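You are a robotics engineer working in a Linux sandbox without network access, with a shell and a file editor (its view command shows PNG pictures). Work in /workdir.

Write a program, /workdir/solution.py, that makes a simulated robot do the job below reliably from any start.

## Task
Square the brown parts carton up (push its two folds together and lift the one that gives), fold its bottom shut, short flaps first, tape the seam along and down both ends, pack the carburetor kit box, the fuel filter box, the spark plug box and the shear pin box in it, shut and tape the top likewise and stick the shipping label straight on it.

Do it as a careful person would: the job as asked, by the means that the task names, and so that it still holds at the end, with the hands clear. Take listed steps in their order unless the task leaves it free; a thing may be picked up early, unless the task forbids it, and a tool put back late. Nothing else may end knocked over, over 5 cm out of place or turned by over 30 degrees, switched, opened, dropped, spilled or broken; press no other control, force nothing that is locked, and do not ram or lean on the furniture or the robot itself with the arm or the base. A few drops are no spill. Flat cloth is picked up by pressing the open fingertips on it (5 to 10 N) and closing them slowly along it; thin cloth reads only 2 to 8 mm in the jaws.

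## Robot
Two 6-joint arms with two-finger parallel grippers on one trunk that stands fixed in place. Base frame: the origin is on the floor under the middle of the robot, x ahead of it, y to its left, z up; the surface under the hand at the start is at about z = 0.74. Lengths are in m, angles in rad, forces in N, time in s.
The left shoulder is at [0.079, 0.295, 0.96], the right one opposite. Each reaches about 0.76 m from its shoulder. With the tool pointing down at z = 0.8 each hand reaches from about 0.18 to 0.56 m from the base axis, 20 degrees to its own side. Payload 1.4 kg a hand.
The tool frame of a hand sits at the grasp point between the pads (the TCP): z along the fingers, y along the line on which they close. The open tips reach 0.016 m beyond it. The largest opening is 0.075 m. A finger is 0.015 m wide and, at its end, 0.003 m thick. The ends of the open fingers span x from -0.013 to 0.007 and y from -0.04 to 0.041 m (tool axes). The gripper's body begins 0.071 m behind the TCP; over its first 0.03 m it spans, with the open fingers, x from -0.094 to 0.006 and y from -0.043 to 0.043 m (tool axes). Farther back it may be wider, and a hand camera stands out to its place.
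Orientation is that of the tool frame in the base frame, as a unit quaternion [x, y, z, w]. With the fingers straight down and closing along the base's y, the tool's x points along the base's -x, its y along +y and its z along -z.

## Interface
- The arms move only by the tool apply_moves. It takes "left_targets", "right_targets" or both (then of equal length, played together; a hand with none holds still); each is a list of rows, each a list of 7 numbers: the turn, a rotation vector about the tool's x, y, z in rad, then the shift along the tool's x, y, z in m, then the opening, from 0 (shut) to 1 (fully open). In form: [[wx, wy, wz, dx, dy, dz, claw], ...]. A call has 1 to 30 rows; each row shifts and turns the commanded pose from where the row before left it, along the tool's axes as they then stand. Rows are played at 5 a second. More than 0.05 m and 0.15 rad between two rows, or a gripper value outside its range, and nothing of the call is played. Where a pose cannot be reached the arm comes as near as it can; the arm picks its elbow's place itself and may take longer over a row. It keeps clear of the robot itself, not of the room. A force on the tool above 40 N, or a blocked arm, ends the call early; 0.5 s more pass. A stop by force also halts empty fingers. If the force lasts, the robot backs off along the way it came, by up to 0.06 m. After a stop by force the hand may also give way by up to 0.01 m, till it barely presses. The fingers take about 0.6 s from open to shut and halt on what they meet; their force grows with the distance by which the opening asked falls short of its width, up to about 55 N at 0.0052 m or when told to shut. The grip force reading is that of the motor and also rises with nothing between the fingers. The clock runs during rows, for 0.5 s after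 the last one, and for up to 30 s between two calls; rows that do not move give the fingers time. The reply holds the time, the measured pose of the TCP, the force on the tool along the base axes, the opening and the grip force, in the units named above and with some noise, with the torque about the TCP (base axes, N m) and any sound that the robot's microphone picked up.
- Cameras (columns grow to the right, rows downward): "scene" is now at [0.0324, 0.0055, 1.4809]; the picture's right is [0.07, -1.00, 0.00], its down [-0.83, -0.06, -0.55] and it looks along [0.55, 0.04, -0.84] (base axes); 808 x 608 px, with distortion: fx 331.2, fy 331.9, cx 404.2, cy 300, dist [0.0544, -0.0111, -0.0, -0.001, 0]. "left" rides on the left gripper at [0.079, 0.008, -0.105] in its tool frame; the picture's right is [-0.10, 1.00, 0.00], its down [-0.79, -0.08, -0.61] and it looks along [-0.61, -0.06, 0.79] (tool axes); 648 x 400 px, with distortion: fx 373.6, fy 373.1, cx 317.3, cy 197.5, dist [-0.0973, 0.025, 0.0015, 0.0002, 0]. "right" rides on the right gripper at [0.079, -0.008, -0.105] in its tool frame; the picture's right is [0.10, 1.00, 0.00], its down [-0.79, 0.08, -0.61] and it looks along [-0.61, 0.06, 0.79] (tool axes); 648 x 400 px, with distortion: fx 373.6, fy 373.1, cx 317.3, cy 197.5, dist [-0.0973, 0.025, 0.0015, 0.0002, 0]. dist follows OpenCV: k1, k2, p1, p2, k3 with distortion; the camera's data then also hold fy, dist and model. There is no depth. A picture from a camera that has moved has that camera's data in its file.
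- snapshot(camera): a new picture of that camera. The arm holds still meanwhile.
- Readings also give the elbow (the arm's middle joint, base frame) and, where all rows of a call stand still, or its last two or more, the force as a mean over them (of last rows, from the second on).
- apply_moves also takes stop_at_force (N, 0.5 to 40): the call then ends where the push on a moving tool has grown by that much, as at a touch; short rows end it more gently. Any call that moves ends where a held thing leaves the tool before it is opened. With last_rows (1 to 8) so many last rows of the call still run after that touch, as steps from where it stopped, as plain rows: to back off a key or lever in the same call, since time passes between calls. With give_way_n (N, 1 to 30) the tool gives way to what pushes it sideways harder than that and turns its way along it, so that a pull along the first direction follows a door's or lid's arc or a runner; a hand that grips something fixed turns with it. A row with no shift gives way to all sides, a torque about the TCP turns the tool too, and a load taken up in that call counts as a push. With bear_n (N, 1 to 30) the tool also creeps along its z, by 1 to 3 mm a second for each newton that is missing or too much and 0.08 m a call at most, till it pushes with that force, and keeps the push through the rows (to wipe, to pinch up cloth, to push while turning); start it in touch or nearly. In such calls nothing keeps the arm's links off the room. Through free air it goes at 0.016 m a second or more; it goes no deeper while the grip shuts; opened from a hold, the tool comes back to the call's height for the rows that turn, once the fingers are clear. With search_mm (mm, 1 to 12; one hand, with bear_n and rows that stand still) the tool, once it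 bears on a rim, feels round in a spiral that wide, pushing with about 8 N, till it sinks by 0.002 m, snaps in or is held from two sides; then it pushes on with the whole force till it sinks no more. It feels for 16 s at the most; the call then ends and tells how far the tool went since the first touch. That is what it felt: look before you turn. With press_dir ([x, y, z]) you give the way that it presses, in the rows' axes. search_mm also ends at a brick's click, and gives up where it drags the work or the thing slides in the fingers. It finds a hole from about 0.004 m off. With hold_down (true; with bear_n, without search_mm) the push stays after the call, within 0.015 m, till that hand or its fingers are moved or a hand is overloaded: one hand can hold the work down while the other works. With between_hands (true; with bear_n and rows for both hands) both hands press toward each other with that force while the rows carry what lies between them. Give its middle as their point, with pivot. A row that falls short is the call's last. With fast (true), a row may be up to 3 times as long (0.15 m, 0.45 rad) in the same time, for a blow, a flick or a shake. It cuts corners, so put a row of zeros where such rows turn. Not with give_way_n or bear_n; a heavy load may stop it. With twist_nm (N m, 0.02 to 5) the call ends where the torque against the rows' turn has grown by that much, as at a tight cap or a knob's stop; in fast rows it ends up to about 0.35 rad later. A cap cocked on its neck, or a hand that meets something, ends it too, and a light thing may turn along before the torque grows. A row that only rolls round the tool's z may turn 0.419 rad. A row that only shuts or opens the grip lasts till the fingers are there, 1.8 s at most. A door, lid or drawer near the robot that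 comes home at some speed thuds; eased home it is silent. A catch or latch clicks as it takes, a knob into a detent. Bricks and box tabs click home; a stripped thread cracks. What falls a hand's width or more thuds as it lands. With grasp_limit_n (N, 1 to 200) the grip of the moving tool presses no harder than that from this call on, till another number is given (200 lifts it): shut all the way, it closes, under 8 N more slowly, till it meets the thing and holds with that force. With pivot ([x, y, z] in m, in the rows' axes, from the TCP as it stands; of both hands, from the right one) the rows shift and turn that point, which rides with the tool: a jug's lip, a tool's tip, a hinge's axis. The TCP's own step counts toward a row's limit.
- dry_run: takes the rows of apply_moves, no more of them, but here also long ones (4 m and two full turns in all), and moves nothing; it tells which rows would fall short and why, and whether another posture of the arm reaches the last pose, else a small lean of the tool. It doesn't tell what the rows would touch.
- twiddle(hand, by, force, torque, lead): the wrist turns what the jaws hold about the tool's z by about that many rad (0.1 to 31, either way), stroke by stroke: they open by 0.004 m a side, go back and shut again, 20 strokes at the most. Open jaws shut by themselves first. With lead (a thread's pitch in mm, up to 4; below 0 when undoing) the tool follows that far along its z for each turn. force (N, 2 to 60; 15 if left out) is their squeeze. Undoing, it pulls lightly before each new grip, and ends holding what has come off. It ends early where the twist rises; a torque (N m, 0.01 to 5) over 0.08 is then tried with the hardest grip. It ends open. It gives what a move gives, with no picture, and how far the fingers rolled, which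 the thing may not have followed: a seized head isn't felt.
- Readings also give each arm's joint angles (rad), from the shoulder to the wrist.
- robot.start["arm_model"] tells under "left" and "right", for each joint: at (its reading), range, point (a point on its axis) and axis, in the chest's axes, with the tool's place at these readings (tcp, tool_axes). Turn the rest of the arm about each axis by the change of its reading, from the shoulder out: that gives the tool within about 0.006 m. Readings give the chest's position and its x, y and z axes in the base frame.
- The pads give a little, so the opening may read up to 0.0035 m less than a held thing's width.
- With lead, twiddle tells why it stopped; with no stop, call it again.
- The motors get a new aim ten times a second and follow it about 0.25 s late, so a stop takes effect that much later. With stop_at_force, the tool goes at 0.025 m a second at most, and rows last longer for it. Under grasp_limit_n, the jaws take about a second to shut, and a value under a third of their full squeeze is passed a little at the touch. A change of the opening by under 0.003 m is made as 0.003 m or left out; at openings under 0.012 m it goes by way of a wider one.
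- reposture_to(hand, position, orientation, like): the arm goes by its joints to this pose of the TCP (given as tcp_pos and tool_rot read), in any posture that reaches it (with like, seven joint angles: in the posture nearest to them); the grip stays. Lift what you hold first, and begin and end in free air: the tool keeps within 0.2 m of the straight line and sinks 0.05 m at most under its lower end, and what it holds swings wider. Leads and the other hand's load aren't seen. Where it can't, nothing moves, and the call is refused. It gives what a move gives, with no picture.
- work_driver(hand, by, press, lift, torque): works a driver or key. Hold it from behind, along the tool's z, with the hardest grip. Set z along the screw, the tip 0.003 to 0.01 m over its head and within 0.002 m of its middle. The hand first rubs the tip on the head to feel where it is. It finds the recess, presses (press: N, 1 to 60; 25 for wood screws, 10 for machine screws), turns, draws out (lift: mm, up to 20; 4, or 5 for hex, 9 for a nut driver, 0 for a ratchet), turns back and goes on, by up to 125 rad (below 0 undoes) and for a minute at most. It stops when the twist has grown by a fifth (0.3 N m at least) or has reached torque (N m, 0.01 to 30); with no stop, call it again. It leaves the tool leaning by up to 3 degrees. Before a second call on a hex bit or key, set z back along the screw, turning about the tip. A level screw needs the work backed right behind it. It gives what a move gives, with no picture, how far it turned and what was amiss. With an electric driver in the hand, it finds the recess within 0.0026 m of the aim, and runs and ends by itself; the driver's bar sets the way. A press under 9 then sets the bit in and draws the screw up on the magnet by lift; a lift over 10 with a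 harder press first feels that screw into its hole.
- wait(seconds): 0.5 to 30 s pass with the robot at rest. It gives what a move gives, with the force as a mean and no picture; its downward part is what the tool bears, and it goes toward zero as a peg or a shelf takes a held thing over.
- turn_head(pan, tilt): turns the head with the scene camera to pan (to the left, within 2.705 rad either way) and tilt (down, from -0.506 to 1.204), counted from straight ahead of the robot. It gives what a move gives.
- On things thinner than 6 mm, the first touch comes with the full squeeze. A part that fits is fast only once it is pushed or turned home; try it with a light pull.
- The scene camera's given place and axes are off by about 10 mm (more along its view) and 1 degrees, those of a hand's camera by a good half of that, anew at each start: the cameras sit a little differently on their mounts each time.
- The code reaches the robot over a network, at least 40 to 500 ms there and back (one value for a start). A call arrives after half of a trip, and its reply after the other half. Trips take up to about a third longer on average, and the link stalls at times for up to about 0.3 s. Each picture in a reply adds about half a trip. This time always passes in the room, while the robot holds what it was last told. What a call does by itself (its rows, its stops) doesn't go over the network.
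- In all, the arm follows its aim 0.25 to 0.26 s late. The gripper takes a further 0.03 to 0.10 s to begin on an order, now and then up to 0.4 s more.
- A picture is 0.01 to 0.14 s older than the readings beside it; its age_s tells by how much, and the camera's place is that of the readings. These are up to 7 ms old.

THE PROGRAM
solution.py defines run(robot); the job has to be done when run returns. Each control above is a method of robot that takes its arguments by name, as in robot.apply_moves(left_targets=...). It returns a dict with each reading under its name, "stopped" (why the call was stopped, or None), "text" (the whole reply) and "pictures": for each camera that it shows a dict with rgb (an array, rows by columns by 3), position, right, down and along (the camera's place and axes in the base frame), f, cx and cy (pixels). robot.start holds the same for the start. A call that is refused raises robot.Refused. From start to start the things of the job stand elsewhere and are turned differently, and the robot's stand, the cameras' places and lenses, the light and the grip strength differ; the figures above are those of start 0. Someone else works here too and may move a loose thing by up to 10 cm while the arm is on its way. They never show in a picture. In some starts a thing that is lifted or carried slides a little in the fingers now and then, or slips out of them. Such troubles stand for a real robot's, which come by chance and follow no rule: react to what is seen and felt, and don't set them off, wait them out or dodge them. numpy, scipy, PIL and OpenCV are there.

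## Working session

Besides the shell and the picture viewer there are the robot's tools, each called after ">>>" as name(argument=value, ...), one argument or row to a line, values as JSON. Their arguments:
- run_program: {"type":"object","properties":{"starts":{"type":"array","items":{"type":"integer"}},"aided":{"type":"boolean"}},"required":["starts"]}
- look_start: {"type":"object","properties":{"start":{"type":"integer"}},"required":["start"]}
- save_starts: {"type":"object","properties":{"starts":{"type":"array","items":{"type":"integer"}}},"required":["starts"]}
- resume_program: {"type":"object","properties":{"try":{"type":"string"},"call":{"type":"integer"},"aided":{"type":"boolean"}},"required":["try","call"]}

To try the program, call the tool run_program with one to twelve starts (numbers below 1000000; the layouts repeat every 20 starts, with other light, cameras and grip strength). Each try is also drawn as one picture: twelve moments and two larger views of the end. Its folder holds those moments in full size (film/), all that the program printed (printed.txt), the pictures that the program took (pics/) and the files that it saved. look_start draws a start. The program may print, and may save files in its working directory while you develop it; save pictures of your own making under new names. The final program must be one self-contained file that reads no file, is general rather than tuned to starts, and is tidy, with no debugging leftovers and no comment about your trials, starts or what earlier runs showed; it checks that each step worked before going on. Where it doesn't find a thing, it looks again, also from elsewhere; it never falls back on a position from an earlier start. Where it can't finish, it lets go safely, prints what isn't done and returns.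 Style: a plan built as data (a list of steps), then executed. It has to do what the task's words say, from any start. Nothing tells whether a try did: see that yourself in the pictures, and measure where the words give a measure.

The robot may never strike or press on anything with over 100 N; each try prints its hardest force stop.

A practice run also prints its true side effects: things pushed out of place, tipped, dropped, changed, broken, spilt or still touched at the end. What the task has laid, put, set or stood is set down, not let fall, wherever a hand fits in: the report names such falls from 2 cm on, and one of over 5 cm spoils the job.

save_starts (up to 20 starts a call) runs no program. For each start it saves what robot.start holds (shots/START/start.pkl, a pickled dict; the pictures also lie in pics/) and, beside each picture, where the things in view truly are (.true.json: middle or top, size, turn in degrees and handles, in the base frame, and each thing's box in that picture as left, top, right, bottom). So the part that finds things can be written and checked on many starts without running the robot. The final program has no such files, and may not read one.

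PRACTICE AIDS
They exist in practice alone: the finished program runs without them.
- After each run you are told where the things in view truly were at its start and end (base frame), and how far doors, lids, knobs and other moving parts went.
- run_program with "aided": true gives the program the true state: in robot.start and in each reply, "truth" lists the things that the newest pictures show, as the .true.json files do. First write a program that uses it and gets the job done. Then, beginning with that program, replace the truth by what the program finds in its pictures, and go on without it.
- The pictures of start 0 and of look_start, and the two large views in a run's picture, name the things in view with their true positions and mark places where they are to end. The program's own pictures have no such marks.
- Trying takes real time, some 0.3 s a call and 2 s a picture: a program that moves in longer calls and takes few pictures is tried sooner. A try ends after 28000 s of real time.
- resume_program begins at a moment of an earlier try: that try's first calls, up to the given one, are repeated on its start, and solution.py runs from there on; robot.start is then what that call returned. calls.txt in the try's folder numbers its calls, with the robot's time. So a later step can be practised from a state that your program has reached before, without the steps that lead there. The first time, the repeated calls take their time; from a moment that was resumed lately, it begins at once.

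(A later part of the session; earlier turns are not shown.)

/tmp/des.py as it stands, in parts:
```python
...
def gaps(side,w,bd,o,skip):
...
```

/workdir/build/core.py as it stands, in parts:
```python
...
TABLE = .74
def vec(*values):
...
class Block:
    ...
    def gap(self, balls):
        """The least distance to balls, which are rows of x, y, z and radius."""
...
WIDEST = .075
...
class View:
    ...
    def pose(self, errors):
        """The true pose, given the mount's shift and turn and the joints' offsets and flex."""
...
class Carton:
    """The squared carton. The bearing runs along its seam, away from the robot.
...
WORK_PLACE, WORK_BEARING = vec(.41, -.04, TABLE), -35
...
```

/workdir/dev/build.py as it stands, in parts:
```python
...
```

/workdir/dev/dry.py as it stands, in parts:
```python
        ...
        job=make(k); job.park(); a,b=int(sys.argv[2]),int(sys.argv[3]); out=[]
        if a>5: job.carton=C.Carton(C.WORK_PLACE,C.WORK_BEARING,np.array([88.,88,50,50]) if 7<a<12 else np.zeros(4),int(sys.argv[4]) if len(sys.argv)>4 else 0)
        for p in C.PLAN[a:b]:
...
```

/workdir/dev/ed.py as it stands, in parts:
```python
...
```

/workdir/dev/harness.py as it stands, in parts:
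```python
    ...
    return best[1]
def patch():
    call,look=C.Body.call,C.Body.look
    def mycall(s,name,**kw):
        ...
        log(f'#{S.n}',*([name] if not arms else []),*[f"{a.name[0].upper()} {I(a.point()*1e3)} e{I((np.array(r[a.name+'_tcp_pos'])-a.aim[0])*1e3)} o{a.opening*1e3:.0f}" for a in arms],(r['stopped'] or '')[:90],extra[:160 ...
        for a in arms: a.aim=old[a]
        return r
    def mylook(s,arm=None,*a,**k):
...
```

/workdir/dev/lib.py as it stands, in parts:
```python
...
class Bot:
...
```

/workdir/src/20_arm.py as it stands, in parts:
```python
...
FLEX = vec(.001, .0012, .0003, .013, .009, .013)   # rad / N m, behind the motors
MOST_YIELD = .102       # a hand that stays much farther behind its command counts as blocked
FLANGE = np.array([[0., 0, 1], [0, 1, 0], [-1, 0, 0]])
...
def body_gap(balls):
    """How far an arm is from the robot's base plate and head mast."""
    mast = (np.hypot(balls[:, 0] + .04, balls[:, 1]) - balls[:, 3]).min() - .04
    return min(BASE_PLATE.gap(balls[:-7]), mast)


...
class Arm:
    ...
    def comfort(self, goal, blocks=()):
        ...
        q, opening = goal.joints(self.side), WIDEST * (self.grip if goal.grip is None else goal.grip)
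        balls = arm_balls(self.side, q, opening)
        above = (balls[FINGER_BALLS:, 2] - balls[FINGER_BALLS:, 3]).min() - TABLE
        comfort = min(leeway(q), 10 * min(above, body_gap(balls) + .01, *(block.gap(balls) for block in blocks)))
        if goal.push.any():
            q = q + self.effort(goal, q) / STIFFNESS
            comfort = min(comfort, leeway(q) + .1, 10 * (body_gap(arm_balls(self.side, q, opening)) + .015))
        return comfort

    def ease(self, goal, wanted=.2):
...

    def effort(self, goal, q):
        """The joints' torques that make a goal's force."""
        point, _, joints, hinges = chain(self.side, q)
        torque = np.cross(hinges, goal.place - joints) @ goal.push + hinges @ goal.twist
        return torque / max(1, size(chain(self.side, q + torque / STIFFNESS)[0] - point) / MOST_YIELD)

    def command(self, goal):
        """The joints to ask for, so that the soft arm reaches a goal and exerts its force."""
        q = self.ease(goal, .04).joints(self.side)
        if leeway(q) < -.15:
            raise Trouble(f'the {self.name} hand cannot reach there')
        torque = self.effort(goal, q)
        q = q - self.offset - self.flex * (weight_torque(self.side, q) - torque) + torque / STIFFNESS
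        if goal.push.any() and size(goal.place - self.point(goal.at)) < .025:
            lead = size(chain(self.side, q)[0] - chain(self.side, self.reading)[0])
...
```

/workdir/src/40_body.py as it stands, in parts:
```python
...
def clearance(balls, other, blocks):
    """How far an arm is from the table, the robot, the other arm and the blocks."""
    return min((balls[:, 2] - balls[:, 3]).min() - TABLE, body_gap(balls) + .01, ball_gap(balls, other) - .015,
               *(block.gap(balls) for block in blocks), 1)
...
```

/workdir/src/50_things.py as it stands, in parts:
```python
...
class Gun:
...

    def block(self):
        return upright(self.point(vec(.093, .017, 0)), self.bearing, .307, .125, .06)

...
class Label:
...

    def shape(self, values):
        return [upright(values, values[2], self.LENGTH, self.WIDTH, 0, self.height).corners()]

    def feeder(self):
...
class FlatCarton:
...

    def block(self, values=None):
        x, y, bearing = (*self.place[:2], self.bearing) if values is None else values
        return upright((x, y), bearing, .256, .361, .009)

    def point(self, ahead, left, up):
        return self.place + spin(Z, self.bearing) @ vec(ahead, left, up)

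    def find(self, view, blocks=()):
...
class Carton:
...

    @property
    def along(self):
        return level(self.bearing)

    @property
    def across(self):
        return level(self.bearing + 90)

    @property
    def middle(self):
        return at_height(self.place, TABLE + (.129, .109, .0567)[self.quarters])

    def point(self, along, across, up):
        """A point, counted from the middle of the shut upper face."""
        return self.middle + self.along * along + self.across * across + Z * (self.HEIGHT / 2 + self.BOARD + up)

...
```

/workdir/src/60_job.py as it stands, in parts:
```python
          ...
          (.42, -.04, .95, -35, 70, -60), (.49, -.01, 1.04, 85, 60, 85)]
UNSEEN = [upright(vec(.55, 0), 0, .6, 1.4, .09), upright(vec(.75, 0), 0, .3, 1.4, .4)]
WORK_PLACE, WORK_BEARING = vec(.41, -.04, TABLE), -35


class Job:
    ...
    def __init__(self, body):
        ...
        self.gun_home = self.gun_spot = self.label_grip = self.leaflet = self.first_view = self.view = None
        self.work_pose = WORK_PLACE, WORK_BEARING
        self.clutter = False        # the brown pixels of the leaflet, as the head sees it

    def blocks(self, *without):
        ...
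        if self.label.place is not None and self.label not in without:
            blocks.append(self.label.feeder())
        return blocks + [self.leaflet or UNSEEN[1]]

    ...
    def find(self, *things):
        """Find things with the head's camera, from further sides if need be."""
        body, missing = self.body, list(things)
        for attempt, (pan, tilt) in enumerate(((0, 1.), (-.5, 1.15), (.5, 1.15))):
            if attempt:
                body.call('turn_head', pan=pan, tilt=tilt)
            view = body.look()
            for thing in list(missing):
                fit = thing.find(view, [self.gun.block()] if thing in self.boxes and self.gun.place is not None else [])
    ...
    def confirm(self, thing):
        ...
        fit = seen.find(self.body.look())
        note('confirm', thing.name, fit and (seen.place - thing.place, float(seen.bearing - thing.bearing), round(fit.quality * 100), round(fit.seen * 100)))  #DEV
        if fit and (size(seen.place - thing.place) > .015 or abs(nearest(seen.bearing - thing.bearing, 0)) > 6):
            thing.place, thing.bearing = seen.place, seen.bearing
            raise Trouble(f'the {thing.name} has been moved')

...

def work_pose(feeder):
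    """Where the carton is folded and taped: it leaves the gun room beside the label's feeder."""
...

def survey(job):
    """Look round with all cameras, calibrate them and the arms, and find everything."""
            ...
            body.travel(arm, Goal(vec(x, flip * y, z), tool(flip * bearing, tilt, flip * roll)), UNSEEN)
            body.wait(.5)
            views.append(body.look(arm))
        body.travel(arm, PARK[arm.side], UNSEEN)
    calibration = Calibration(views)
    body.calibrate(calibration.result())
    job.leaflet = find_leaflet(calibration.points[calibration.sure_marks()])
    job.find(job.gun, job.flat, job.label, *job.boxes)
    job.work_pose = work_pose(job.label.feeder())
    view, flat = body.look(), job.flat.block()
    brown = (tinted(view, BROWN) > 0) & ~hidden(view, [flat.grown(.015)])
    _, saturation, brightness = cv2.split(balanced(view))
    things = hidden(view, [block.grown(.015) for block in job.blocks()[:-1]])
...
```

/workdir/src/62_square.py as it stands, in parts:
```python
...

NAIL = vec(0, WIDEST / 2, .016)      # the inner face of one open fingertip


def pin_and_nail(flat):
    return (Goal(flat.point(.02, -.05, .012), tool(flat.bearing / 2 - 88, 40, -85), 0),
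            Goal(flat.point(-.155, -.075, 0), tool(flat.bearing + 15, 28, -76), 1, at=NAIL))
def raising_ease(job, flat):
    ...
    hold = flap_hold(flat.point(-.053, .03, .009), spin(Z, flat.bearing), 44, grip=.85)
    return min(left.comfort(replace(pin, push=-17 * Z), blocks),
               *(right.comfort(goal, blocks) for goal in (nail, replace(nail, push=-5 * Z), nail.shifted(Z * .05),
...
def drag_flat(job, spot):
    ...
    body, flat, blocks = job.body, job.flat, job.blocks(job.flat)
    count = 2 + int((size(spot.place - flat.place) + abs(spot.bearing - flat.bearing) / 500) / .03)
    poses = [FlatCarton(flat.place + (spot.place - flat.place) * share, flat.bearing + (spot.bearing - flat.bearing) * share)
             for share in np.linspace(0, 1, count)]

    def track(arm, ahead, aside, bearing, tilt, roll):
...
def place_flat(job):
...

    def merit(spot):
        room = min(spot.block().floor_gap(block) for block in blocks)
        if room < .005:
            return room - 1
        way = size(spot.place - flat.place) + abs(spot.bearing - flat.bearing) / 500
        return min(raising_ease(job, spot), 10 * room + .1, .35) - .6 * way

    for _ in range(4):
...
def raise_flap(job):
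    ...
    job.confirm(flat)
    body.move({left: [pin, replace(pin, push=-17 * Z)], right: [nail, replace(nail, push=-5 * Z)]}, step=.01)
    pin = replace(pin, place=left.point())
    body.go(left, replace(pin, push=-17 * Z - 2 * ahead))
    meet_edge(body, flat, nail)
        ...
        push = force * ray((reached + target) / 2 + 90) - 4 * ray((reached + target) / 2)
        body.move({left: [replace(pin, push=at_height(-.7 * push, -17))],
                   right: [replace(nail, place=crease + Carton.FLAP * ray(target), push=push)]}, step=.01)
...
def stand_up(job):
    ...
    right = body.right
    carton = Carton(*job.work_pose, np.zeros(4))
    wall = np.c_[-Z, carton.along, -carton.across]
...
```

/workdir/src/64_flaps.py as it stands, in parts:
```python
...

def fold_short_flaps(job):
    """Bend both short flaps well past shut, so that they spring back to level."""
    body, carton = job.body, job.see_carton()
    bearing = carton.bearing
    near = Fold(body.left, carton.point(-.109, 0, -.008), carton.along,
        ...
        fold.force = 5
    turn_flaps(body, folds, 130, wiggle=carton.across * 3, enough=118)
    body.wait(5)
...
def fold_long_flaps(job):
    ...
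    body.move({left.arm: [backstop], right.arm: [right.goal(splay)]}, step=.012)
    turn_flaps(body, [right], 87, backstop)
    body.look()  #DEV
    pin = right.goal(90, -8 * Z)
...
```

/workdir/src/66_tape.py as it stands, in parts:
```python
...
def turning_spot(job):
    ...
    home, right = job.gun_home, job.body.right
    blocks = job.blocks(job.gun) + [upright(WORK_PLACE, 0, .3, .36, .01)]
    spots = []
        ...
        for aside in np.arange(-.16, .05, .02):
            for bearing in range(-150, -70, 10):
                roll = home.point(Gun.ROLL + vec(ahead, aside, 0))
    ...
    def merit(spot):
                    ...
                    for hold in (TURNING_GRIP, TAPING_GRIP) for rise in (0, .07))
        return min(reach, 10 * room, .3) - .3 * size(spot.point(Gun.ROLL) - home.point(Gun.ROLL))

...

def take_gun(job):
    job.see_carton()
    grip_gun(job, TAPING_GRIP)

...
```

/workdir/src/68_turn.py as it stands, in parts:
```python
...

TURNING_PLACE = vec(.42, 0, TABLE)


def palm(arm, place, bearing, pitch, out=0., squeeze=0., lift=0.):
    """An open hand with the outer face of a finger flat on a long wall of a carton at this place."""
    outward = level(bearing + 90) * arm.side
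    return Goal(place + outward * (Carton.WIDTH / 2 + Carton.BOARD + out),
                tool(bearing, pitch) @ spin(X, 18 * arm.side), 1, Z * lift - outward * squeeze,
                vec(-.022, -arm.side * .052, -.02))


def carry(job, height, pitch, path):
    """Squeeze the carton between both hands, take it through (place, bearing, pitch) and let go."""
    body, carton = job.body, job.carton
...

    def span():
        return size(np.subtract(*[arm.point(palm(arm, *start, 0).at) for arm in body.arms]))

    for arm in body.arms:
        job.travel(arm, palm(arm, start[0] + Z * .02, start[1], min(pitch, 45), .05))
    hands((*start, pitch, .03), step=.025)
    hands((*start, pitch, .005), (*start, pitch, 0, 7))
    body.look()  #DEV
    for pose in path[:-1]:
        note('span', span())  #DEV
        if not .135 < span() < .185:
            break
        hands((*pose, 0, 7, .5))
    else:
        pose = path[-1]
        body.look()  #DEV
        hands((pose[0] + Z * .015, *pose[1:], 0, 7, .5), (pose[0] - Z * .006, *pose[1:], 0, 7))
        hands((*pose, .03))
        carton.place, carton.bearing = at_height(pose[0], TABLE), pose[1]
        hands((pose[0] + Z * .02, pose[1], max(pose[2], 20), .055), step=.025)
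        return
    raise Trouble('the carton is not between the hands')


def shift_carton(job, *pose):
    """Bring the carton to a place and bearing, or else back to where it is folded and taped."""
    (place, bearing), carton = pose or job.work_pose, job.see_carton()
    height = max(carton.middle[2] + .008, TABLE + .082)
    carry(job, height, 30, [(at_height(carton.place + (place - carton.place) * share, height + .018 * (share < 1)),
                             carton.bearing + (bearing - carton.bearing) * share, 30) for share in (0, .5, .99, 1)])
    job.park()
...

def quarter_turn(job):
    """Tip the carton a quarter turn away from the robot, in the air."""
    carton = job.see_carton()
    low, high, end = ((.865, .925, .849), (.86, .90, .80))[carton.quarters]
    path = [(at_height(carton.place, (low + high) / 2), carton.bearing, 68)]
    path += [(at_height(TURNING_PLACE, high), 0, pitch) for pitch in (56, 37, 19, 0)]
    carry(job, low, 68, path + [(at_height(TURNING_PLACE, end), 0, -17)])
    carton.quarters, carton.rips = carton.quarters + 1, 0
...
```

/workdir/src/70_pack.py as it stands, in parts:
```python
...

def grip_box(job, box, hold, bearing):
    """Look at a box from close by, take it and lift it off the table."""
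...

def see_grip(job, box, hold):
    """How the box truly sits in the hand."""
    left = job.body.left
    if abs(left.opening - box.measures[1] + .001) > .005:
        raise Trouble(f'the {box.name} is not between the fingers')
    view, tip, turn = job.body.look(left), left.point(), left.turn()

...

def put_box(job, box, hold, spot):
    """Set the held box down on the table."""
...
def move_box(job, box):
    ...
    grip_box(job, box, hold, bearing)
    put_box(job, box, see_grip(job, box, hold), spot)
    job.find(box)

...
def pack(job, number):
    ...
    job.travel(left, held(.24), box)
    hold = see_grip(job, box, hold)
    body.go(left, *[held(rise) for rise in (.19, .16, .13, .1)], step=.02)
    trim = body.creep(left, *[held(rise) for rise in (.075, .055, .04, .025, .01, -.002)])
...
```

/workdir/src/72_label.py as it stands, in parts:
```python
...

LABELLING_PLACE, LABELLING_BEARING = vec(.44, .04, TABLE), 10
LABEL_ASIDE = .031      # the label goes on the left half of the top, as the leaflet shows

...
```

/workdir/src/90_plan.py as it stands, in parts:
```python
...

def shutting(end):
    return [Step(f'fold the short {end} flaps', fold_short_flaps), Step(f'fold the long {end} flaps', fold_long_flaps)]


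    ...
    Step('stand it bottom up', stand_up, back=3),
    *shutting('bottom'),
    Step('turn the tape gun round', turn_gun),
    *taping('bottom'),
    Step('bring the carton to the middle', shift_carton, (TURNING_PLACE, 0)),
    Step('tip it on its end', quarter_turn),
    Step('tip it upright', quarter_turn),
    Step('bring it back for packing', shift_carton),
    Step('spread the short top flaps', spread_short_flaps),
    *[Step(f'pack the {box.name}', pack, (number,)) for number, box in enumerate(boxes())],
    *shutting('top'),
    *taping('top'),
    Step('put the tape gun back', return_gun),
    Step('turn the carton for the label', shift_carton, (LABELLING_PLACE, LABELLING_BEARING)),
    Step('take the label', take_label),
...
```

```bash
cd /workdir; dev/py <<'E'
from ed import *
edit('src/20_arm.py',
("MOST_YIELD = .102 ","MOST_YIELD = .094 "),
('''    """How far an arm is from the robot's base plate and head mast."""
    mast = (np.hypot(balls[:, 0] + .04, balls[:, 1]) - balls[:, 3]).min() - .04
    return min(BASE_PLATE.gap(balls[:-7]), mast)
''','''    """How much nearer an arm may come to the robot's base plate, the arms' feet and the head's mast."""
    lower = balls[:-7]
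    feet = np.c_[lower[:, 0] - .06, np.abs(lower[:, 1]) - .3, np.maximum(lower[:, 2] - .96, 0)]
    return min(BASE_PLATE.gap(lower) - .011, (np.linalg.norm(feet, axis=1) - lower[:, 3]).min() - .068,
               (np.hypot(balls[:, 0] + .04, balls[:, 1]) - balls[:, 3]).min() - .036)
'''),
('''        balls = arm_balls(self.side, q, opening)
        above = (balls[FINGER_BALLS:, 2] - balls[FINGER_BALLS:, 3]).min() - TABLE
        comfort = min(leeway(q), 10 * min(above, body_gap(balls) + .01, *(block.gap(balls) for block in blocks)))
        if goal.push.any():
            q = q + self.effort(goal, q) / STIFFNESS
            comfort = min(comfort, leeway(q) + .1, 10 * (body_gap(arm_balls(self.side, q, opening)) + .015))
        return comfort
''','''        balls, asked = arm_balls(self.side, q, opening), self.asked(goal, q)
        above = (balls[FINGER_BALLS:, 2] - balls[FINGER_BALLS:, 3]).min() - TABLE
        beside = body_gap(arm_balls(self.side, asked, opening)) + .012
        return min(leeway(q), leeway(asked) + .1, 10 * min(above, beside, *(block.gap(balls) for block in blocks)))
'''),
('''    def effort(self, goal, q):
        """The joints' torques that make a goal's force."""
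        point, _, joints, hinges = chain(self.side, q)
        torque = np.cross(hinges, goal.place - joints) @ goal.push + hinges @ goal.twist
        return torque / max(1, size(chain(self.side, q + torque / STIFFNESS)[0] - point) / MOST_YIELD)

    def command(self, goal):
        """The joints to ask for, so that the soft arm reaches a goal and exerts its force."""
''','''    def asked(self, goal, q):
        """The joints to ask for, so that the soft arm rests at q and exerts a goal's force."""
        point, _, joints, hinges = chain(self.side, q)
        torque = np.cross(hinges, goal.place - joints) @ goal.push + hinges @ goal.twist
        if torque.any():
            torque = torque / max(1, size(chain(self.side, q + torque / STIFFNESS)[0] - point) / MOST_YIELD)
        return q - self.offset - self.flex * (weight_torque(self.side, q) - torque) + torque / STIFFNESS

    def command(self, goal):
        """The joints to ask for a goal, within what the robot allows."""
'''),
('''        torque = self.effort(goal, q)
        q = q - self.offset - self.flex * (weight_torque(self.side, q) - torque) + torque / STIFFNESS
''','''        q = self.asked(goal, q)
'''))
edit('src/40_body.py',("body_gap(balls) + .01, ball_gap","body_gap(balls) + .015, ball_gap"))
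edit('src/50_things.py',
('''    def block(self):
        return upright(self.point(vec(.093''','''    @property
    def middle(self):
        return self.point(self.ROLL)

    def block(self):
        return upright(self.point(vec(.093'''),
('''    def shape(self, values):
        return [upright(values, values[2], self.LENGTH, self.WIDTH, 0, self.height).corners()]
''','''    def block(self, values=None):
        x, y, bearing = (*self.place[:2], self.bearing) if values is None else values
        return upright((x, y), bearing, self.LENGTH, self.WIDTH, 0, self.height)

    def shape(self, values):
        return [self.block(values).corners()]
'''),
('''    def point(self, ahead, left, up):
        return self.place + spin(Z, self.bearing) @ vec(ahead, left, up)
''','''    @property
    def middle(self):
        return self.place

    def point(self, ahead, left, up):
        return self.place + spin(Z, self.bearing) @ vec(ahead, left, up)

    def way_to(self, spot):
        return size(spot.place - self.place) + abs(spot.bearing - self.bearing) / 500

    def toward(self, spot, share):
        """Part way to a spot. It turns late, when it is clear of its old neighbours."""
        return FlatCarton(self.place + (spot.place - self.place) * share,
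                          self.bearing + (spot.bearing - self.bearing) * share ** 2)
'''))
edit('src/60_job.py',
('''UNSEEN = [''','''LOOKOUTS = [(0, 1.), (-.5, 1.15), (.5, 1.15), (-.9, 1.15), (.9, 1.15)]      # the head's pan and tilt
UNSEEN = ['''),
('''            blocks.append(self.label.feeder())
''','''            blocks += [self.label.feeder(), self.label.block()]
'''),
('''        """Find things with the head's camera, from further sides if need be."""
        body, missing = self.body, list(things)
        for attempt, (pan, tilt) in enumerate(((0, 1.), (-.5, 1.15), (.5, 1.15))):
            if attempt:
                body.call('turn_head', pan=pan, tilt=tilt)
            view = body.look()
''','''        """Find things with the head's camera; if need be, to the sides and past a stretched arm."""
        body, missing = self.body, list(things)
        for attempt, (pan, tilt) in enumerate(LOOKOUTS):
            if attempt:
                body.call('turn_head', pan=pan, tilt=tilt)
            if abs(pan) > .5:
                arm = body.left if pan > 0 else body.right
                self.travel(arm, Goal(vec(.56, arm.side * .27, 1.1), tool(0, 70)))
            view = body.look()
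            if abs(pan) > .5:
                self.park(arm)
'''),
('''        if fit and (size(seen.place - thing.place) > .015 or abs(nearest(seen.bearing - thing.bearing, 0)) > 6):
            thing.place, thing.bearing = seen.place, seen.bearing
''','''        if fit and size(seen.middle - thing.middle) > .015:
'''),
("fit and (seen.place - thing.place, float","fit and (seen.middle - thing.middle, float"))
edit('src/62_square.py',
("Goal(flat.point(.02, -.05, .012), tool(flat.bearing / 2 - 88, 40, -85), 0)","Goal(flat.point(.015, -.035, .012), tool(flat.bearing / 2 - 88, 33, -85), 0)"),
('''    count = 2 + int((size(spot.place - flat.place) + abs(spot.bearing - flat.bearing) / 500) / .03)
    poses = [FlatCarton(flat.place + (spot.place - flat.place) * share, flat.bearing + (spot.bearing - flat.bearing) * share)
             for share in np.linspace(0, 1, count)]
''','''    count = 2 + int(flat.way_to(spot) / .03)
    poses = [flat.toward(spot, share) for share in np.linspace(0, 1, count)]
'''),
('''    def merit(spot):
        room = min(spot.block().floor_gap(block) for block in blocks)
        if room < .005:
            return room - 1
        way = size(spot.place - flat.place) + abs(spot.bearing - flat.bearing) / 500
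        return min(raising_ease(job, spot), 10 * room + .1, .35) - .6 * way
''','''    def room(spot):
        return min(spot.block().floor_gap(block) for block in blocks if block.half[2])

    def merit(spot):
        if room(spot) < .005:
            return room(spot) - 1
        squeeze = min(room(flat), .015) - min(room(flat.toward(spot, share)) for share in (.25, .5, .75))
        return min(raising_ease(job, spot), 10 * room(spot) + .1, .35) - .6 * flat.way_to(spot) - 30 * max(0, squeeze)
'''))
edit('src/64_flaps.py',
('''def fold_short_flaps(job):
    """Bend both short flaps well past shut, so that they spring back to level."""
    body, carton = job.body, job.see_carton()
''','''def fold_short_flaps(job, bend):
    """Bend both short flaps well past shut, so that they spring back to level."""
    body, carton = job.body, job.see_carton()
    if carton.flaps[2:].max() > 35:
        return
'''),
("turn_flaps(body, folds, 130, wiggle=carton.across * 3, enough=118)","turn_flaps(body, folds, bend, wiggle=carton.across * 3, enough=bend - 12)"),
("    turn_flaps(body, [right], 87, backstop)\n","    if not turn_flaps(body, [right], 30, backstop, most=9, tries=8):\n        raise Trouble('the long flap catches on the short ones')\n    turn_flaps(body, [right], 87, backstop)\n"))
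edit('src/90_plan.py',
('''def shutting(end):
    return [Step(f'fold the short {end} flaps', fold_short_flaps), Step(f'fold the long {end} flaps', fold_long_flaps)]
''','''def shutting(end, bend):
    return [Step(f'fold the short {end} flaps', fold_short_flaps, (bend,)),
            Step(f'fold the long {end} flaps', fold_long_flaps, back=1)]
'''),("shutting('bottom')","shutting('bottom', 140)"),("shutting('top')","shutting('top', 130)"))
edit('src/66_tape.py',
("for bearing in range(-150, -70, 10):","for bearing in home.bearing + np.arange(-150, -70, 10):"),
(".3 * size(spot.point(Gun.ROLL) - home.point(Gun.ROLL))",".3 * size(spot.middle - home.middle)"))
edit('src/70_pack.py',
('''    body.wait(.5)
    seen = replace(box)
    if not seen.find(body.look(left)) or size(seen.place - box.place) > .025 or abs(
            nearest(seen.bearing - bearing, 0, 180)) > 15:
        raise Trouble(f'the {box.name} is not where it was')
    note('box', seen.place - box.place, nearest(seen.bearing - bearing, 0, 180), DEV.box_error(seen))  #DEV
    box.place, box.bearing = seen.place, nearest(seen.bearing, bearing, 180)
    body.go(left, left.ease(hold.lying(box, .055, 1)), step=.02)
    trim = body.creep(left, *[hold.lying(box, rise, 1) for rise in (.035, .024, .014, .006, 0)])
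    body.set_grip(left, 0, grasp_limit_n=15)
''','''    body.wait(.5)
    seen = see_box(body, box)
    box.place, box.bearing = seen.place, nearest(seen.bearing, bearing, 180)
    body.go(left, left.ease(hold.lying(box, .055, 1)), hold.lying(box, .035, 1), step=.015)
    see_box(body, box)
    trim = body.creep(left, *[hold.lying(box, rise, 1) for rise in (.032, .024, .014, .006, 0)])
    body.set_grip(left, 0, grasp_limit_n=15)
    check_grip(left, box)
'''),
('''def grip_box(job''','''def see_box(body, box):
    """The box as the left hand's camera sees it."""
    seen = replace(box)
    fit = seen.find(body.look(body.left))
    note('box', seen.place - box.place, nearest(seen.bearing - box.bearing, 0, 180), fit and (round(fit.quality * 100), round(fit.seen * 100)), DEV.box_error(seen))  #DEV
    if not fit or size(seen.place - box.place) > .025 or abs(nearest(seen.bearing - box.bearing, 0, 180)) > 15:
        raise Trouble(f'the {box.name} is not where it was')
    return seen


def check_grip(arm, box):
    if abs(arm.opening - box.measures[1] + .001) > .005:
        raise Trouble(f'the {box.name} is not between the fingers')


def grip_box(job'''),
('''    if abs(left.opening - box.measures[1] + .001) > .005:
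        raise Trouble(f'the {box.name} is not between the fingers')
    view, tip''','''    check_grip(left, box)
    view, tip'''))
E
grep -n "effort" src/*.py dev/*.py | head; python3 dev/build.py
grep -h "held \[" runs/079_start*/log.txt | cut -c1-150 | head -40
```

```text
    held [-1,11,1] -402m 0 0 92 ([-6,1,-1] tilt 1 z 802m )
    held [-7,8,0] 6.3 0 0 90 ([-5,6,1] tilt 2 z 804m )
    held [24,13,-1] -4.9 25m 0 90 ([14,-5,-10] tilt 0 z 792m )
    held [-10,16,1] 20.8 0 20 80 ([-14,1,-4] tilt 2 z 790m )
    held [-2,15,-1] 2.0 0 0 86 ([-4,4,-4] tilt 1 z 801m )
    held [-2,14,-1] 931m 0 0 80 ([-4,4,-6] tilt 1 z 797m )
    held [-13,12,-2] 10.3 0 10 96 ([-14,-7,-3] tilt 2 z 796m )
    held [-2,9,-1] -460m 0 0 89 ([-3,-4,-3] tilt 1 z 801m )
    held [-2,13,-2] 995m 0 0 81 ([-5,-1,-5] tilt 1 z 800m )
    held [27,2,-2] 4.1 38m 3 97 ([30,-3,0] tilt 18 z 989m )
    held [28,0,-2] 3.5 30m 3 99 ([31,-1,7] tilt 18 z 990m )
    held [-3,16,-2] 735m 0 0 79 ([-4,1,-7] tilt 1 z 801m )
    held [-11,9,-3] 25.4 0 0 80 ([-4,1,1] tilt 1 z 806m )
    held [-16,8,-1] 46.4 0 10 89 ([-15,-2,0] tilt 2 z 802m )
    held [-3,13,-1] 10.5 0 10 75 ([-7,3,-6] tilt 2 z 790m )
    held [0,16,0] -824m 0 0 80 ([-5,-5,-6] tilt 2 z 797m )
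    held [34,7,-1] -4.3 38m 3 92 ([30,-1,4] tilt 24 z 994m )
    held [20,7,0] 3.8 30m 3 99 ([20,0,5] tilt 21 z 999m )
    held [-29,26,-4] -634m -34m 12 62 ([-41,-1,8] tilt 11 z 1.0 )
    held [-32,9,-2] 18.3 -25m 16 79 ([-32,-1,10] tilt 7 z 988m )
    held [0.2,15.6] [15,-2] 100 85 (true [10,34,51] -1 25 )
    held [0.1,15.2] [15,-2] 99 85 (true [10,32,52] -1 24 )
    held [26,20,2] -8.7 25m 0 83 ([20,2,-5] tilt 2 z 799m )
    held [-7,10,1] 3.4 0 0 91 ([-6,5,-1] tilt 1 z 805m )
    held [35,7,0] 2.2 38m 3 98 ([39,3,0] tilt 15 z 988m )
    held [25,7,1] 4.1 30m 3 100 ([29,3,3] tilt 14 z 997m )
    held [-22,26,1] 20.9 -34m 12 66 ([-34,2,5] tilt 5 z 1.0 )
    held [-3,15,1] 2.3 0 0 86 ([-3,5,-4] tilt 1 z 800m )
    held [-30,12,1] 19.6 -25m 16 67 ([-26,3,6] tilt 3 z 1.0 )
    held [-6,11,0] 1.8 0 0 95 ([-9,0,0] tilt 2 z 804m )
    held [-1,11,0] 1.2 0 0 85 ([-5,-4,-5] tilt 2 z 796m )
    held [35,0,0] 2.4 38m 3 95 ([23,-1,0] tilt 21 z 993m )
    held [26,7,-2] 4.1 30m 3 92 ([24,-3,4] tilt 20 z 999m )
    held [-34,15,0] 15.1 -34m 12 67 ([-41,-3,6] tilt 11 z 1.0 )
    held [-1,13,0] 1.5 0 0 96 ([-1,-5,-3] tilt 1 z 798m )
    held [-2,12,0] 1.5 0 0 90 ([-6,-4,-2] tilt 1 z 799m )
    held [-31,11,-1] 22.4 -25m 16 64 ([-32,-3,10] tilt 4 z 1.0 )
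    held [0.5,15.1] [14,-3] 100 85 (true [12,39,51] -1 23 )
    held [0.3,15.1] [15,-4] 100 84 (true [9,34,46] -1 23 )
    held [-6,17,-2] 11.3 0 10 88 ([-7,-4,-5] tilt 2 z 797m )
```

```bash
cd /workdir; dev/py <<'E'
from d import *
def show(place,b,h,pitch,out,sq,grip=1):
    o=[]
    for arm in (L,R):
        g=replace(palm(arm,at_height(place,h),b,pitch,out,sq),grip=grip); q=g.joints(arm.side); a=arm.asked(g,q)
        bl=arm_balls(arm.side,q,grip*.075)
        o.append(f'lee{leeway(q):.2f}/{leeway(a):.2f} body{body_gap(arm_balls(arm.side,a,grip*.075))*1e3:.0f}')
    return ' | '.join(o)
for name,pl,b in (('work',WORK_PLACE,-35),('work-2',WORK_PLACE-X*.015,-35),('work+',WORK_PLACE+Y*.06,-29),('turn',TURNING_PLACE,0),('lab',LABELLING_PLACE,10)):
  for pitch in (10,16,22,30):
    print(name,pitch,'sq:',show(pl,b,.822,pitch,0,7),' hi:',show(pl,b,.895,pitch,0,7),' out:',show(pl,b,.842,pitch,.015,0,.35))
E
```

```text
work 10 sq: lee0.63/0.60 body200 | lee0.63/0.66 body62  hi: lee0.41/0.38 body214 | lee0.75/0.78 body109  out: lee0.55/0.55 body218 | lee0.60/0.60 body43
work 16 sq: lee0.82/0.79 body194 | lee0.59/0.62 body55  hi: lee0.60/0.57 body213 | lee0.71/0.73 body98  out: lee0.74/0.74 body220 | lee0.56/0.56 body31
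work 22 sq: lee1.00/0.98 body189 | lee0.55/0.58 body49  hi: lee0.78/0.76 body204 | lee0.67/0.69 body87  out: lee0.92/0.92 body215 | lee0.51/0.51 body21
work 30 sq: lee1.12/1.03 body187 | lee0.50/0.53 body44  hi: lee1.02/1.00 body196 | lee0.61/0.64 body73  out: lee1.11/1.11 body212 | lee0.46/0.46 body12
work-2 10 sq: lee0.70/0.67 body186 | lee0.57/0.60 body50  hi: lee0.47/0.44 body209 | lee0.70/0.72 body102  out: lee0.61/0.61 body212 | lee0.54/0.55 body33
work-2 16 sq: lee0.88/0.85 body179 | lee0.53/0.56 body41  hi: lee0.65/0.63 body199 | lee0.66/0.68 body90  out: lee0.79/0.80 body205 | lee0.50/0.50 body20
work-2 22 sq: lee1.05/1.03 body175 | lee0.49/0.53 body35  hi: lee0.83/0.80 body191 | lee0.62/0.65 body79  out: lee0.97/0.97 body200 | lee0.46/0.46 body8
work-2 30 sq: lee1.13/1.03 body172 | lee0.45/0.48 body29  hi: lee1.06/1.03 body182 | lee0.57/0.60 body64  out: lee1.11/1.11 body197 | lee0.41/0.41 body-3
work+ 10 sq: lee0.77/0.73 body182 | lee0.79/0.83 body67  hi: lee0.54/0.51 body206 | lee0.90/0.93 body113  out: lee0.68/0.68 body205 | lee0.76/0.76 body50
work+ 16 sq: lee0.93/0.90 body175 | lee0.75/0.78 body59  hi: lee0.71/0.68 body196 | lee0.86/0.89 body101  out: lee0.85/0.85 body198 | lee0.71/0.71 body38
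work+ 22 sq: lee1.10/1.05 body170 | lee0.71/0.74 body52  hi: lee0.87/0.84 body186 | lee0.82/0.85 body90  out: lee1.02/1.02 body193 | lee0.67/0.67 body28
work+ 30 sq: lee1.11/1.02 body167 | lee0.66/0.69 body47  hi: lee1.09/1.02 body177 | lee0.76/0.79 body76  out: lee1.09/1.09 body189 | lee0.62/0.62 body20
turn 10 sq: lee1.15/1.16 body116 | lee1.15/1.16 body116  hi: lee0.91/0.97 body147 | lee0.91/0.97 body147  out: lee1.10/1.10 body119 | lee1.10/1.10 body119
turn 16 sq: lee1.05/1.06 body109 | lee1.05/1.06 body109  hi: lee1.05/1.11 body136 | lee1.05/1.11 body136  out: lee1.05/1.05 body110 | lee1.05/1.05 body110
turn 22 sq: lee0.95/0.97 body104 | lee0.95/0.97 body104  hi: lee1.05/1.06 body126 | lee1.05/1.06 body126  out: lee0.95/0.95 body103 | lee0.95/0.95 body103
turn 30 sq: lee0.83/0.85 body101 | lee0.83/0.85 body101  hi: lee0.92/0.94 body115 | lee0.92/0.94 body115  out: lee0.83/0.83 body98 | lee0.83/0.83 body98
lab 10 sq: lee1.04/1.05 body115 | lee0.97/1.01 body159  hi: lee0.97/1.04 body146 | lee0.74/0.78 body184  out: lee1.03/1.03 body111 | lee0.91/0.91 body169
lab 16 sq: lee0.94/0.96 body108 | lee1.13/1.17 body152  hi: lee1.05/1.06 body135 | lee0.90/0.94 body173  out: lee0.94/0.94 body102 | lee1.07/1.08 body161
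lab 22 sq: lee0.86/0.87 body103 | lee1.27/1.22 body147  hi: lee0.96/0.97 body125 | lee1.06/1.10 body164  out: lee0.85/0.85 body95 | lee1.24/1.24 body155
lab 30 sq: lee0.75/0.76 body100 | lee1.13/1.14 body144  hi: lee0.84/0.85 body114 | lee1.22/1.23 body154  out: lee0.73/0.74 body90 | lee1.13/1.13 body150
```

```bash
cd /workdir; dev/py <<'E'
from ed import *
edit('src/68_turn.py',
('''    """An open hand with the outer face of a finger flat on a long wall of a carton at this place."""
    outward = level(bearing + 90) * arm.side
    return Goal(place + outward * (Carton.WIDTH / 2 + Carton.BOARD + out),
                tool(bearing, pitch) @ spin(X, 18 * arm.side), 1, Z * lift - outward * squeeze,
                vec(-.022, -arm.side * .052, -.02))
''','''    """An open hand with the outer face of a finger flat on a long wall of a carton at this place.

    To stand farther `out`, it closes its fingers, which spares it room on its other side.
    """
    outward, closed = level(bearing + 90) * arm.side, max(0, out - .012)
    return Goal(place + outward * (Carton.WIDTH / 2 + Carton.BOARD + out - closed),
                tool(bearing, pitch) @ spin(X, 18 * arm.side), 1 - 2 * closed / WIDEST,
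                Z * lift - outward * squeeze, vec(-.022, -arm.side * .052, -.02))
'''),
("min(pitch, 45), .05))","min(pitch, 45), .045))"),
("    hands((*start, pitch, .03), step=.025)\n    hands((*start, pitch, .005)","    hands((*start, pitch, .04), step=.025)\n    hands((*start, pitch, .025), (*start, pitch, .012), (*start, pitch, .005)"),
("        hands((*pose, .03))\n","        hands((*pose, .012), (*pose, .045))\n"),
("max(pose[2], 20), .055)","max(pose[2], 16), .045)"),
("    carry(job, height, 30, [","    carry(job, height, 16, ["),("* share, 30) for share","* share, 16) for share"))
between('src/70_pack.py','def see_grip(','def put_box(','')
edit('src/70_pack.py',("    put_box(job, box, see_grip(job, box, hold), spot)\n","    check_grip(job.body.left, box)\n    put_box(job, box, hold, spot)\n"),
("    hold = see_grip(job, box, hold)\n","    check_grip(left, box)\n"))
E
grep -n "def put_box" -B4 -A2 src/70_pack.py; python3 dev/build.py; dev/py <<'E'
from d import *
import dry
for k in range(20):
    job=dry.make(k); lb=job.label
    if lb.place is None: print(k,'no label'); continue
    bl=[lb.feeder(),lb.block()]; wp,wb=work_pose(lb.feeder())
    def gap(pl,b,h,pitch,out=.045):
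        return min(x.gap(arm_balls(-1,g.joints(-1),g.grip*.075)) for g in (palm(R,at_height(pl,h),b,pitch,o) for o in (.012,out)) for x in bl)*1e3
    print(k,lb.place[:2].round(2),round(lb.bearing),'work',wp[1].round(2),f'{gap(wp,wb,.822,16):.0f} turn {gap(TURNING_PLACE,0,.87,16):.0f} {gap(TURNING_PLACE,0,.8,-17):.0f} {gap(TURNING_PLACE,0,.822,16):.0f} lab {gap(LABELLING_PLACE,10,.816,16):.0f}', 'flat gap',round(job.flat.block().floor_gap(lb.feeder())*1e3) if job.flat.place is not None else None)
E
```

```text
87-    left.load, left.put_back = hold.load(box), partial(put_box, job, box, hold, replace(box))
88-    body.go(left, hold.lying(box, .015).shifted(trim), left.ease(hold.lying(box, .05)), step=.012)
89-
90-
91:def put_box(job, box, hold, spot):
92-    """Set the held box down on the table."""
93-    body, left = job.body, job.body.left
0 [ 0.62 -0.26] 15 work -0.04 184 turn 102 71 81 lab 65 flat gap 16
1 [ 0.65 -0.3 ] 0 work -0.04 227 turn 140 108 125 lab 115 flat gap 6
2 [ 0.67 -0.32] -5 work -0.04 246 turn 158 124 144 lab 135 flat gap 72
3 [ 0.51 -0.21] -15 work 0.01 85 turn 31 -15 6 lab -14 flat gap 26
4 no label
5 [ 0.6  -0.36] 0 work -0.04 205 turn 133 114 117 lab 135 flat gap 5
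6 [ 0.22 -0.47] -57 work -0.04 178 turn 182 181 182 lab 182 flat gap None
7 [ 0.71 -0.41] 21 work -0.04 322 turn 239 213 229 lab 237 flat gap 116
8 [ 0.6 -0.3] 0 work -0.04 183 turn 106 80 85 lab 88 flat gap 5
9 [ 0.61 -0.36] -3 work -0.04 215 turn 142 125 127 lab 141 flat gap 58
10 [ 0.56 -0.39] 10 work -0.04 191 turn 144 126 129 lab 167 flat gap 62
11 [ 0.6  -0.31] -10 work -0.04 184 turn 106 83 86 lab 93 flat gap 135
12 [ 0.39 -0.35] -1 work -0.04 48 turn 92 77 80 lab 122 flat gap 41
13 [ 0.55 -0.26] 0 work -0.03 120 turn 60 13 20 lab 33 flat gap 6
14 [ 0.52 -0.28] 11 work -0.04 99 turn 49 7 17 lab 50 flat gap 81
15 [ 0.6  -0.24] -1 work -0.02 158 turn 83 41 57 lab 34 flat gap 56
16 [ 0.5 -0.3] 0 work -0.04 96 turn 60 27 33 lab 73 flat gap 6
17 [ 0.5  -0.24] -6 work 0.0 75 turn 24 -21 -4 lab 3 flat gap -2
18 [ 0.7  -0.18] -20 work -0.04 239 turn 158 104 145 lab 102 flat gap 55
19 [ 0.59 -0.34] 10 work -0.04 189 turn 116 94 97 lab 124 flat gap 150
```

```bash
cd /workdir; for s in 0 2 3 5 7 10 12 14; do echo -n "$s: "; awk '/^==/{k=$2;f=1} /^    carton/&&f{printf "%s:%s%s ",k,$2,$3;f=0}' runs/079_start$s/log.txt | tr ' ' '\n' | grep -E "^(6|7|9|12|14|15|17|20|22|23|27):" | tr '\n' ' '; echo; done
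```

```text
0: 6:[412,-38]-34.8 7:[404,-32]-32.7 9:[403,-32]-33.3 9:[403,-32]-33.3 9:[402,-32]-33.1 
2: 6:[416,-39]-36.8 7:[410,-36]-35.9 9:[410,-33]-34.3 12:[412,-41]-32.1 14:[417,-2]-1.9 15:[405,5]-769m 17:[407,-36]-33.8 20:[407,-36]-33.9 22:[406,-37]-34.3 23:[404,-37]-34.0 27:[408,-36]-35.4 
3: 6:[409,18]-28.4 7:[407,19]-28.2 9:[404,17]-28.1 12:[421,3]-26.1 14:[411,-3]-2.1 15:[396,3]267m 17:[398,20]-31.5 20:[398,20]-31.5 22:[397,19]-31.9 23:[394,22]-31.7 27:[398,22]-32.8 
5: 6:[416,-37]-35.7 7:[409,-30]-33.8 9:[404,-29]-34.9 12:[423,-41]-35.3 14:[413,-3]-819m 15:[399,1]-377m 17:[399,-36]-35.4 20:[399,-37]-35.2 20:[399,-37]-35.4 22:[399,-36]-35.6 23:[391,-37]-32.4 27:[398,-39]-33.5 27:[398,-39]-33.5 27:[398,-39]-33.5 
7: 6:[418,-43]-33.4 7:[415,-41]-30.6 9:[411,-44]-28.5 9:[411,-44]-28.4 9:[410,-44]-28.5 
10: 6:[411,-32]-33.7 7:[404,-26]-31.3 9:[400,-29]-31.5 9:[400,-29]-31.6 9:[400,-29]-31.3 
12: 6:[409,-35]-32.8 7:[394,-32]-29.2 9:[392,-31]-29.4 12:[412,-53]-26.2 14:[410,-2]-461m 15:[401,-3]-607m 17:[405,-35]-32.5 17:[405,-34]-32.2 
14: 6:[413,-36]-35.6 7:[407,-34]-31.0 7:[435,18]-30.3 7:[460,88]-47.4 9:[455,83]-47.1 9:[453,82]-44.2 9:[459,83]-45.9 
```

```bash
cd /workdir; dev/py <<'E'
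from ed import *
edit('src/60_job.py',
("WORK_PLACE, WORK_BEARING = vec(.41, -.04, TABLE), -35\n","POSES = {'working': (vec(.41, -.04, TABLE), -35), 'turning': (vec(.42, 0, TABLE), 0), 'labelling': (vec(.44, .04, TABLE), 10)}\n"),
("        self.work_pose = WORK_PLACE, WORK_BEARING\n","        self.poses = POSES          # the carton's places and bearings\n"),
("    job.work_pose = work_pose(job.label.feeder())\n","    job.poses = poses_beside(job.label, body.right)\n"))
between('src/60_job.py','def work_pose(','def survey(','''def poses_beside(label, right):
    """The carton's poses, moved left as far as the gun and the right hand need to clear the label's feeder."""
    def shifted(name, room, turn=0):
        place, bearing = POSES[name]
        poses = [(place + Y * shift, bearing + turn * shift) for shift in np.arange(0, .061, .01)]
        return max(poses, key=lambda pose: min(.03, room(*pose)))

    def gun_room(place, bearing):
        zones = upright(place, bearing, .24, .17, .1), upright(place + level(bearing) * .13, bearing, .1, .07, .1)
        return min(zone.floor_gap(label.feeder()) for zone in zones)

    def hand_room(height, pitch, place, bearing):
        hand = arm_balls(right.side, palm(right, at_height(place, height), bearing, pitch).joints(right.side), WIDEST)
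        return min(label.feeder().gap(hand), label.block().gap(hand)) - .005

    return {'working': shifted('working', gun_room, 100), 'turning': shifted('turning', partial(hand_room, .8, -17)),
            'labelling': shifted('labelling', partial(hand_room, .82, 16))}


''')
edit('src/62_square.py',("Carton(*job.work_pose,","Carton(*job.poses['working'],"))
edit('src/66_tape.py',("upright(WORK_PLACE, 0,","upright(job.poses['working'][0], 0,"),
("def take_gun(job):\n    job.see_carton()\n","def take_gun(job):\n    keep_in_place(job)\n"))
edit('src/68_turn.py',("TURNING_PLACE = vec(.42, 0, TABLE)\n\n\n",""),
('''    def span():
        return size(np.subtract(*[arm.point(palm(arm, *start, 0).at) for arm in body.arms]))
''','''    def palms():
        return np.array([arm.point(palm(arm, *start, 0).at) for arm in body.arms])
'''),
('''    for pose in path[:-1]:
        note('span', span())  #DEV
        if not .135 < span() < .185:
            break
        hands((*pose, 0, 7, .5))
    else:
        pose = path[-1]
        body.look()  #DEV
        hands((pose[0] + Z * .015, *pose[1:], 0, 7, .5), (pose[0] - Z * .006, *pose[1:], 0, 7))
        hands((*pose, .012), (*pose, .045))
        carton.place, carton.bearing = at_height(pose[0], TABLE), pose[1]
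        hands((pose[0] + Z * .02, pose[1], max(pose[2], 16), .045), step=.025)
        return
    raise Trouble('the carton is not between the hands')
''','''    offset = palms().mean(0) - start[0]
    for pose in path[:-1]:
        note('span', size(np.subtract(*palms())))  #DEV
        if not .135 < size(np.subtract(*palms())) < .185:
            raise Trouble('the carton is not between the hands')
        hands((*pose, 0, 7, .5))
    body.look()  #DEV
    place, bearing, pitch = path[-1]
    carton.place, carton.bearing = at_height(place, TABLE), bearing
    place = place + at_height(place + offset - palms().mean(0), 0).clip(-.015, .015)
    note('lag', offset, place - path[-1][0])  #DEV
    hands((place + Z * .015, bearing, pitch, 0, 7, .5), (place - Z * .006, bearing, pitch, 0, 7))
    hands((place, bearing, pitch, .012), (place, bearing, pitch, .045))
    hands((place + Z * .02, bearing, max(pitch, 16), .045), step=.025)
'''),
('''def shift_carton(job, *pose):
    """Bring the carton to a place and bearing, or else back to where it is folded and taped."""
    (place, bearing), carton = pose or job.work_pose, job.see_carton()
''','''def shift_carton(job, purpose):
    """Bring the carton to its pose for a purpose."""
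    (place, bearing), carton = job.poses[purpose], job.see_carton()
'''),
('''def quarter_turn(job):''','''def keep_in_place(job):
    """Find the carton, and bring it back to its working pose if it has strayed."""
    (place, bearing), carton = job.poses['working'], job.see_carton()
    if size(carton.place - place) > .035 or abs(carton.bearing - bearing) > 12:
        shift_carton(job, 'working')
    return carton


def quarter_turn(job):'''),
('''    carton = job.see_carton()
    low, high''','''    (place, bearing), carton = job.poses['turning'], job.see_carton()
    low, high'''),
("[(at_height(TURNING_PLACE, high), 0, pitch)","[(at_height(place, high), bearing, pitch)"),
("[(at_height(TURNING_PLACE, end), 0, -17)]","[(at_height(place, end), bearing, -17)]"))
edit('src/70_pack.py',("    carton = job.see_carton()\n    job.find(box)","    carton = keep_in_place(job)\n    job.find(box)"))
edit('src/72_label.py',("LABELLING_PLACE, LABELLING_BEARING = vec(.44, .04, TABLE), 10\n",""))
edit('src/90_plan.py',("(TURNING_PLACE, 0)","('turning',)"),("for packing', shift_carton)","for packing', shift_carton, ('working',))"),("(LABELLING_PLACE, LABELLING_BEARING)","('labelling',)"))
edit('src/62_square.py',("push=-17 * Z), blocks)","push=-PINNING * Z), blocks)"),("replace(pin, push=-17 * Z)], right","replace(pin, push=-PINNING * Z)], right"),("push=-17 * Z - 2 * ahead","push=-PINNING * Z - 2 * ahead"),("push, -17))","push, -PINNING))"),
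("fingertip\n\n\ndef pin_and","fingertip\nPINNING = 16\n\n\ndef pin_and"))
edit('dev/dry.py',("C.WORK_PLACE,C.WORK_BEARING","*C.POSES['working']"))
edit('dev/harness.py',
("        for a in arms: a.aim=old[a]\n","        for a in arms: gaps(s,a)\n        for a in arms: a.aim=old[a]\n"),
("def patch():","""def gaps(body,a):
    j=S.job; b=a.balls(); out=[]
    if j is None or j.label.place is None: return
    things={'leaflet':j.leaflet}
    if 'label' not in S.step or 'turn' in S.step: things.update(feeder=j.label.feeder(),label=j.label.block())
    if 'gun' not in S.step and 'tape' not in S.step: things['gun']=j.gun.block()
    if 'box' not in S.step: things.update({x.name[:4]:x.block() for x in j.boxes if not x.packed})
    g={n:x.gap(b) for n,x in things.items() if x is not None}
    g['body']=C.body_gap(C.arm_balls(a.side,C.solve_joints(a.side,*a.aim),a.opening))+.004; g['LR']=C.ball_gap(b,body.other(a).balls())
    out=[f'{n}{v*1e3:.0f}' for n,v in g.items() if v<.008]
    if out: log('    GAP',a.name[0],*out)
def patch():"""))
E
python3 dev/build.py; grep -n "WORK_PLACE\|work_pose\|TURNING_PLACE\|LABELLING" src/*.py dev/*.py; dev/py <<'E'
from d import *
import dry
for k in (0,3,12,13,14,15,16,17,18):
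    job=dry.make(k); print(k,{n:(p[1].round(2),round(b)) for n,(p,b) in poses_beside(job.label,R).items()})
E
cat dev/st
```

```text
0 {'working': (np.float64(-0.04), -35), 'turning': (np.float64(0.0), 0), 'labelling': (np.float64(0.04), 10)}
3 {'working': (np.float64(0.01), -30), 'turning': (np.float64(0.06), 0), 'labelling': (np.float64(0.09), 10)}
12 {'working': (np.float64(-0.04), -35), 'turning': (np.float64(0.0), 0), 'labelling': (np.float64(0.04), 10)}
13 {'working': (np.float64(-0.03), -34), 'turning': (np.float64(0.03), 0), 'labelling': (np.float64(0.04), 10)}
14 {'working': (np.float64(-0.04), -35), 'turning': (np.float64(0.02), 0), 'labelling': (np.float64(0.04), 10)}
15 {'working': (np.float64(-0.02), -33), 'turning': (np.float64(0.0), 0), 'labelling': (np.float64(0.04), 10)}
16 {'working': (np.float64(-0.04), -35), 'turning': (np.float64(0.0), 0), 'labelling': (np.float64(0.04), 10)}
17 {'working': (np.float64(0.0), -31), 'turning': (np.float64(0.06), 0), 'labelling': (np.float64(0.07), 10)}
18 {'working': (np.float64(-0.04), -35), 'turning': (np.float64(0.0), 0), 'labelling': (np.float64(0.04), 10)}
#!/usr/bin/env python3
"""st RUN [width]: per start, troubles and end"""
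import sys,glob,re
W=int(sys.argv[2]) if len(sys.argv)>2 else 150
for r in sys.argv[1].split(','):
  for d in sorted(glob.glob(f'/workdir/runs/{r}_*'),key=lambda s:int(s.rsplit('start')[1])):
    out=[]; n='0'
    for l in open(d+'/log.txt'):
        m=re.match(r'#(\d+)',l); n=m.group(1) if m else n
        if l.startswith('TROUBLE'): out.append(f"#{n} "+l[8:].strip().replace("Trouble(","").replace('a move ended early ','')[:W])
        elif l.startswith('  @') and out: out[-1]+=' @'+'<'.join(x for x in l[4:].strip().split(' < ') if not x.startswith(('play','move:','go:','carry_out')))[:60]
        elif l.startswith(('END','FAIL')): out.append(l.strip()[:W])
        elif 'While letting' in l: out.append(l.strip()[7:W])
    print(d.split('/')[-1],'\n    '.join(out))
```

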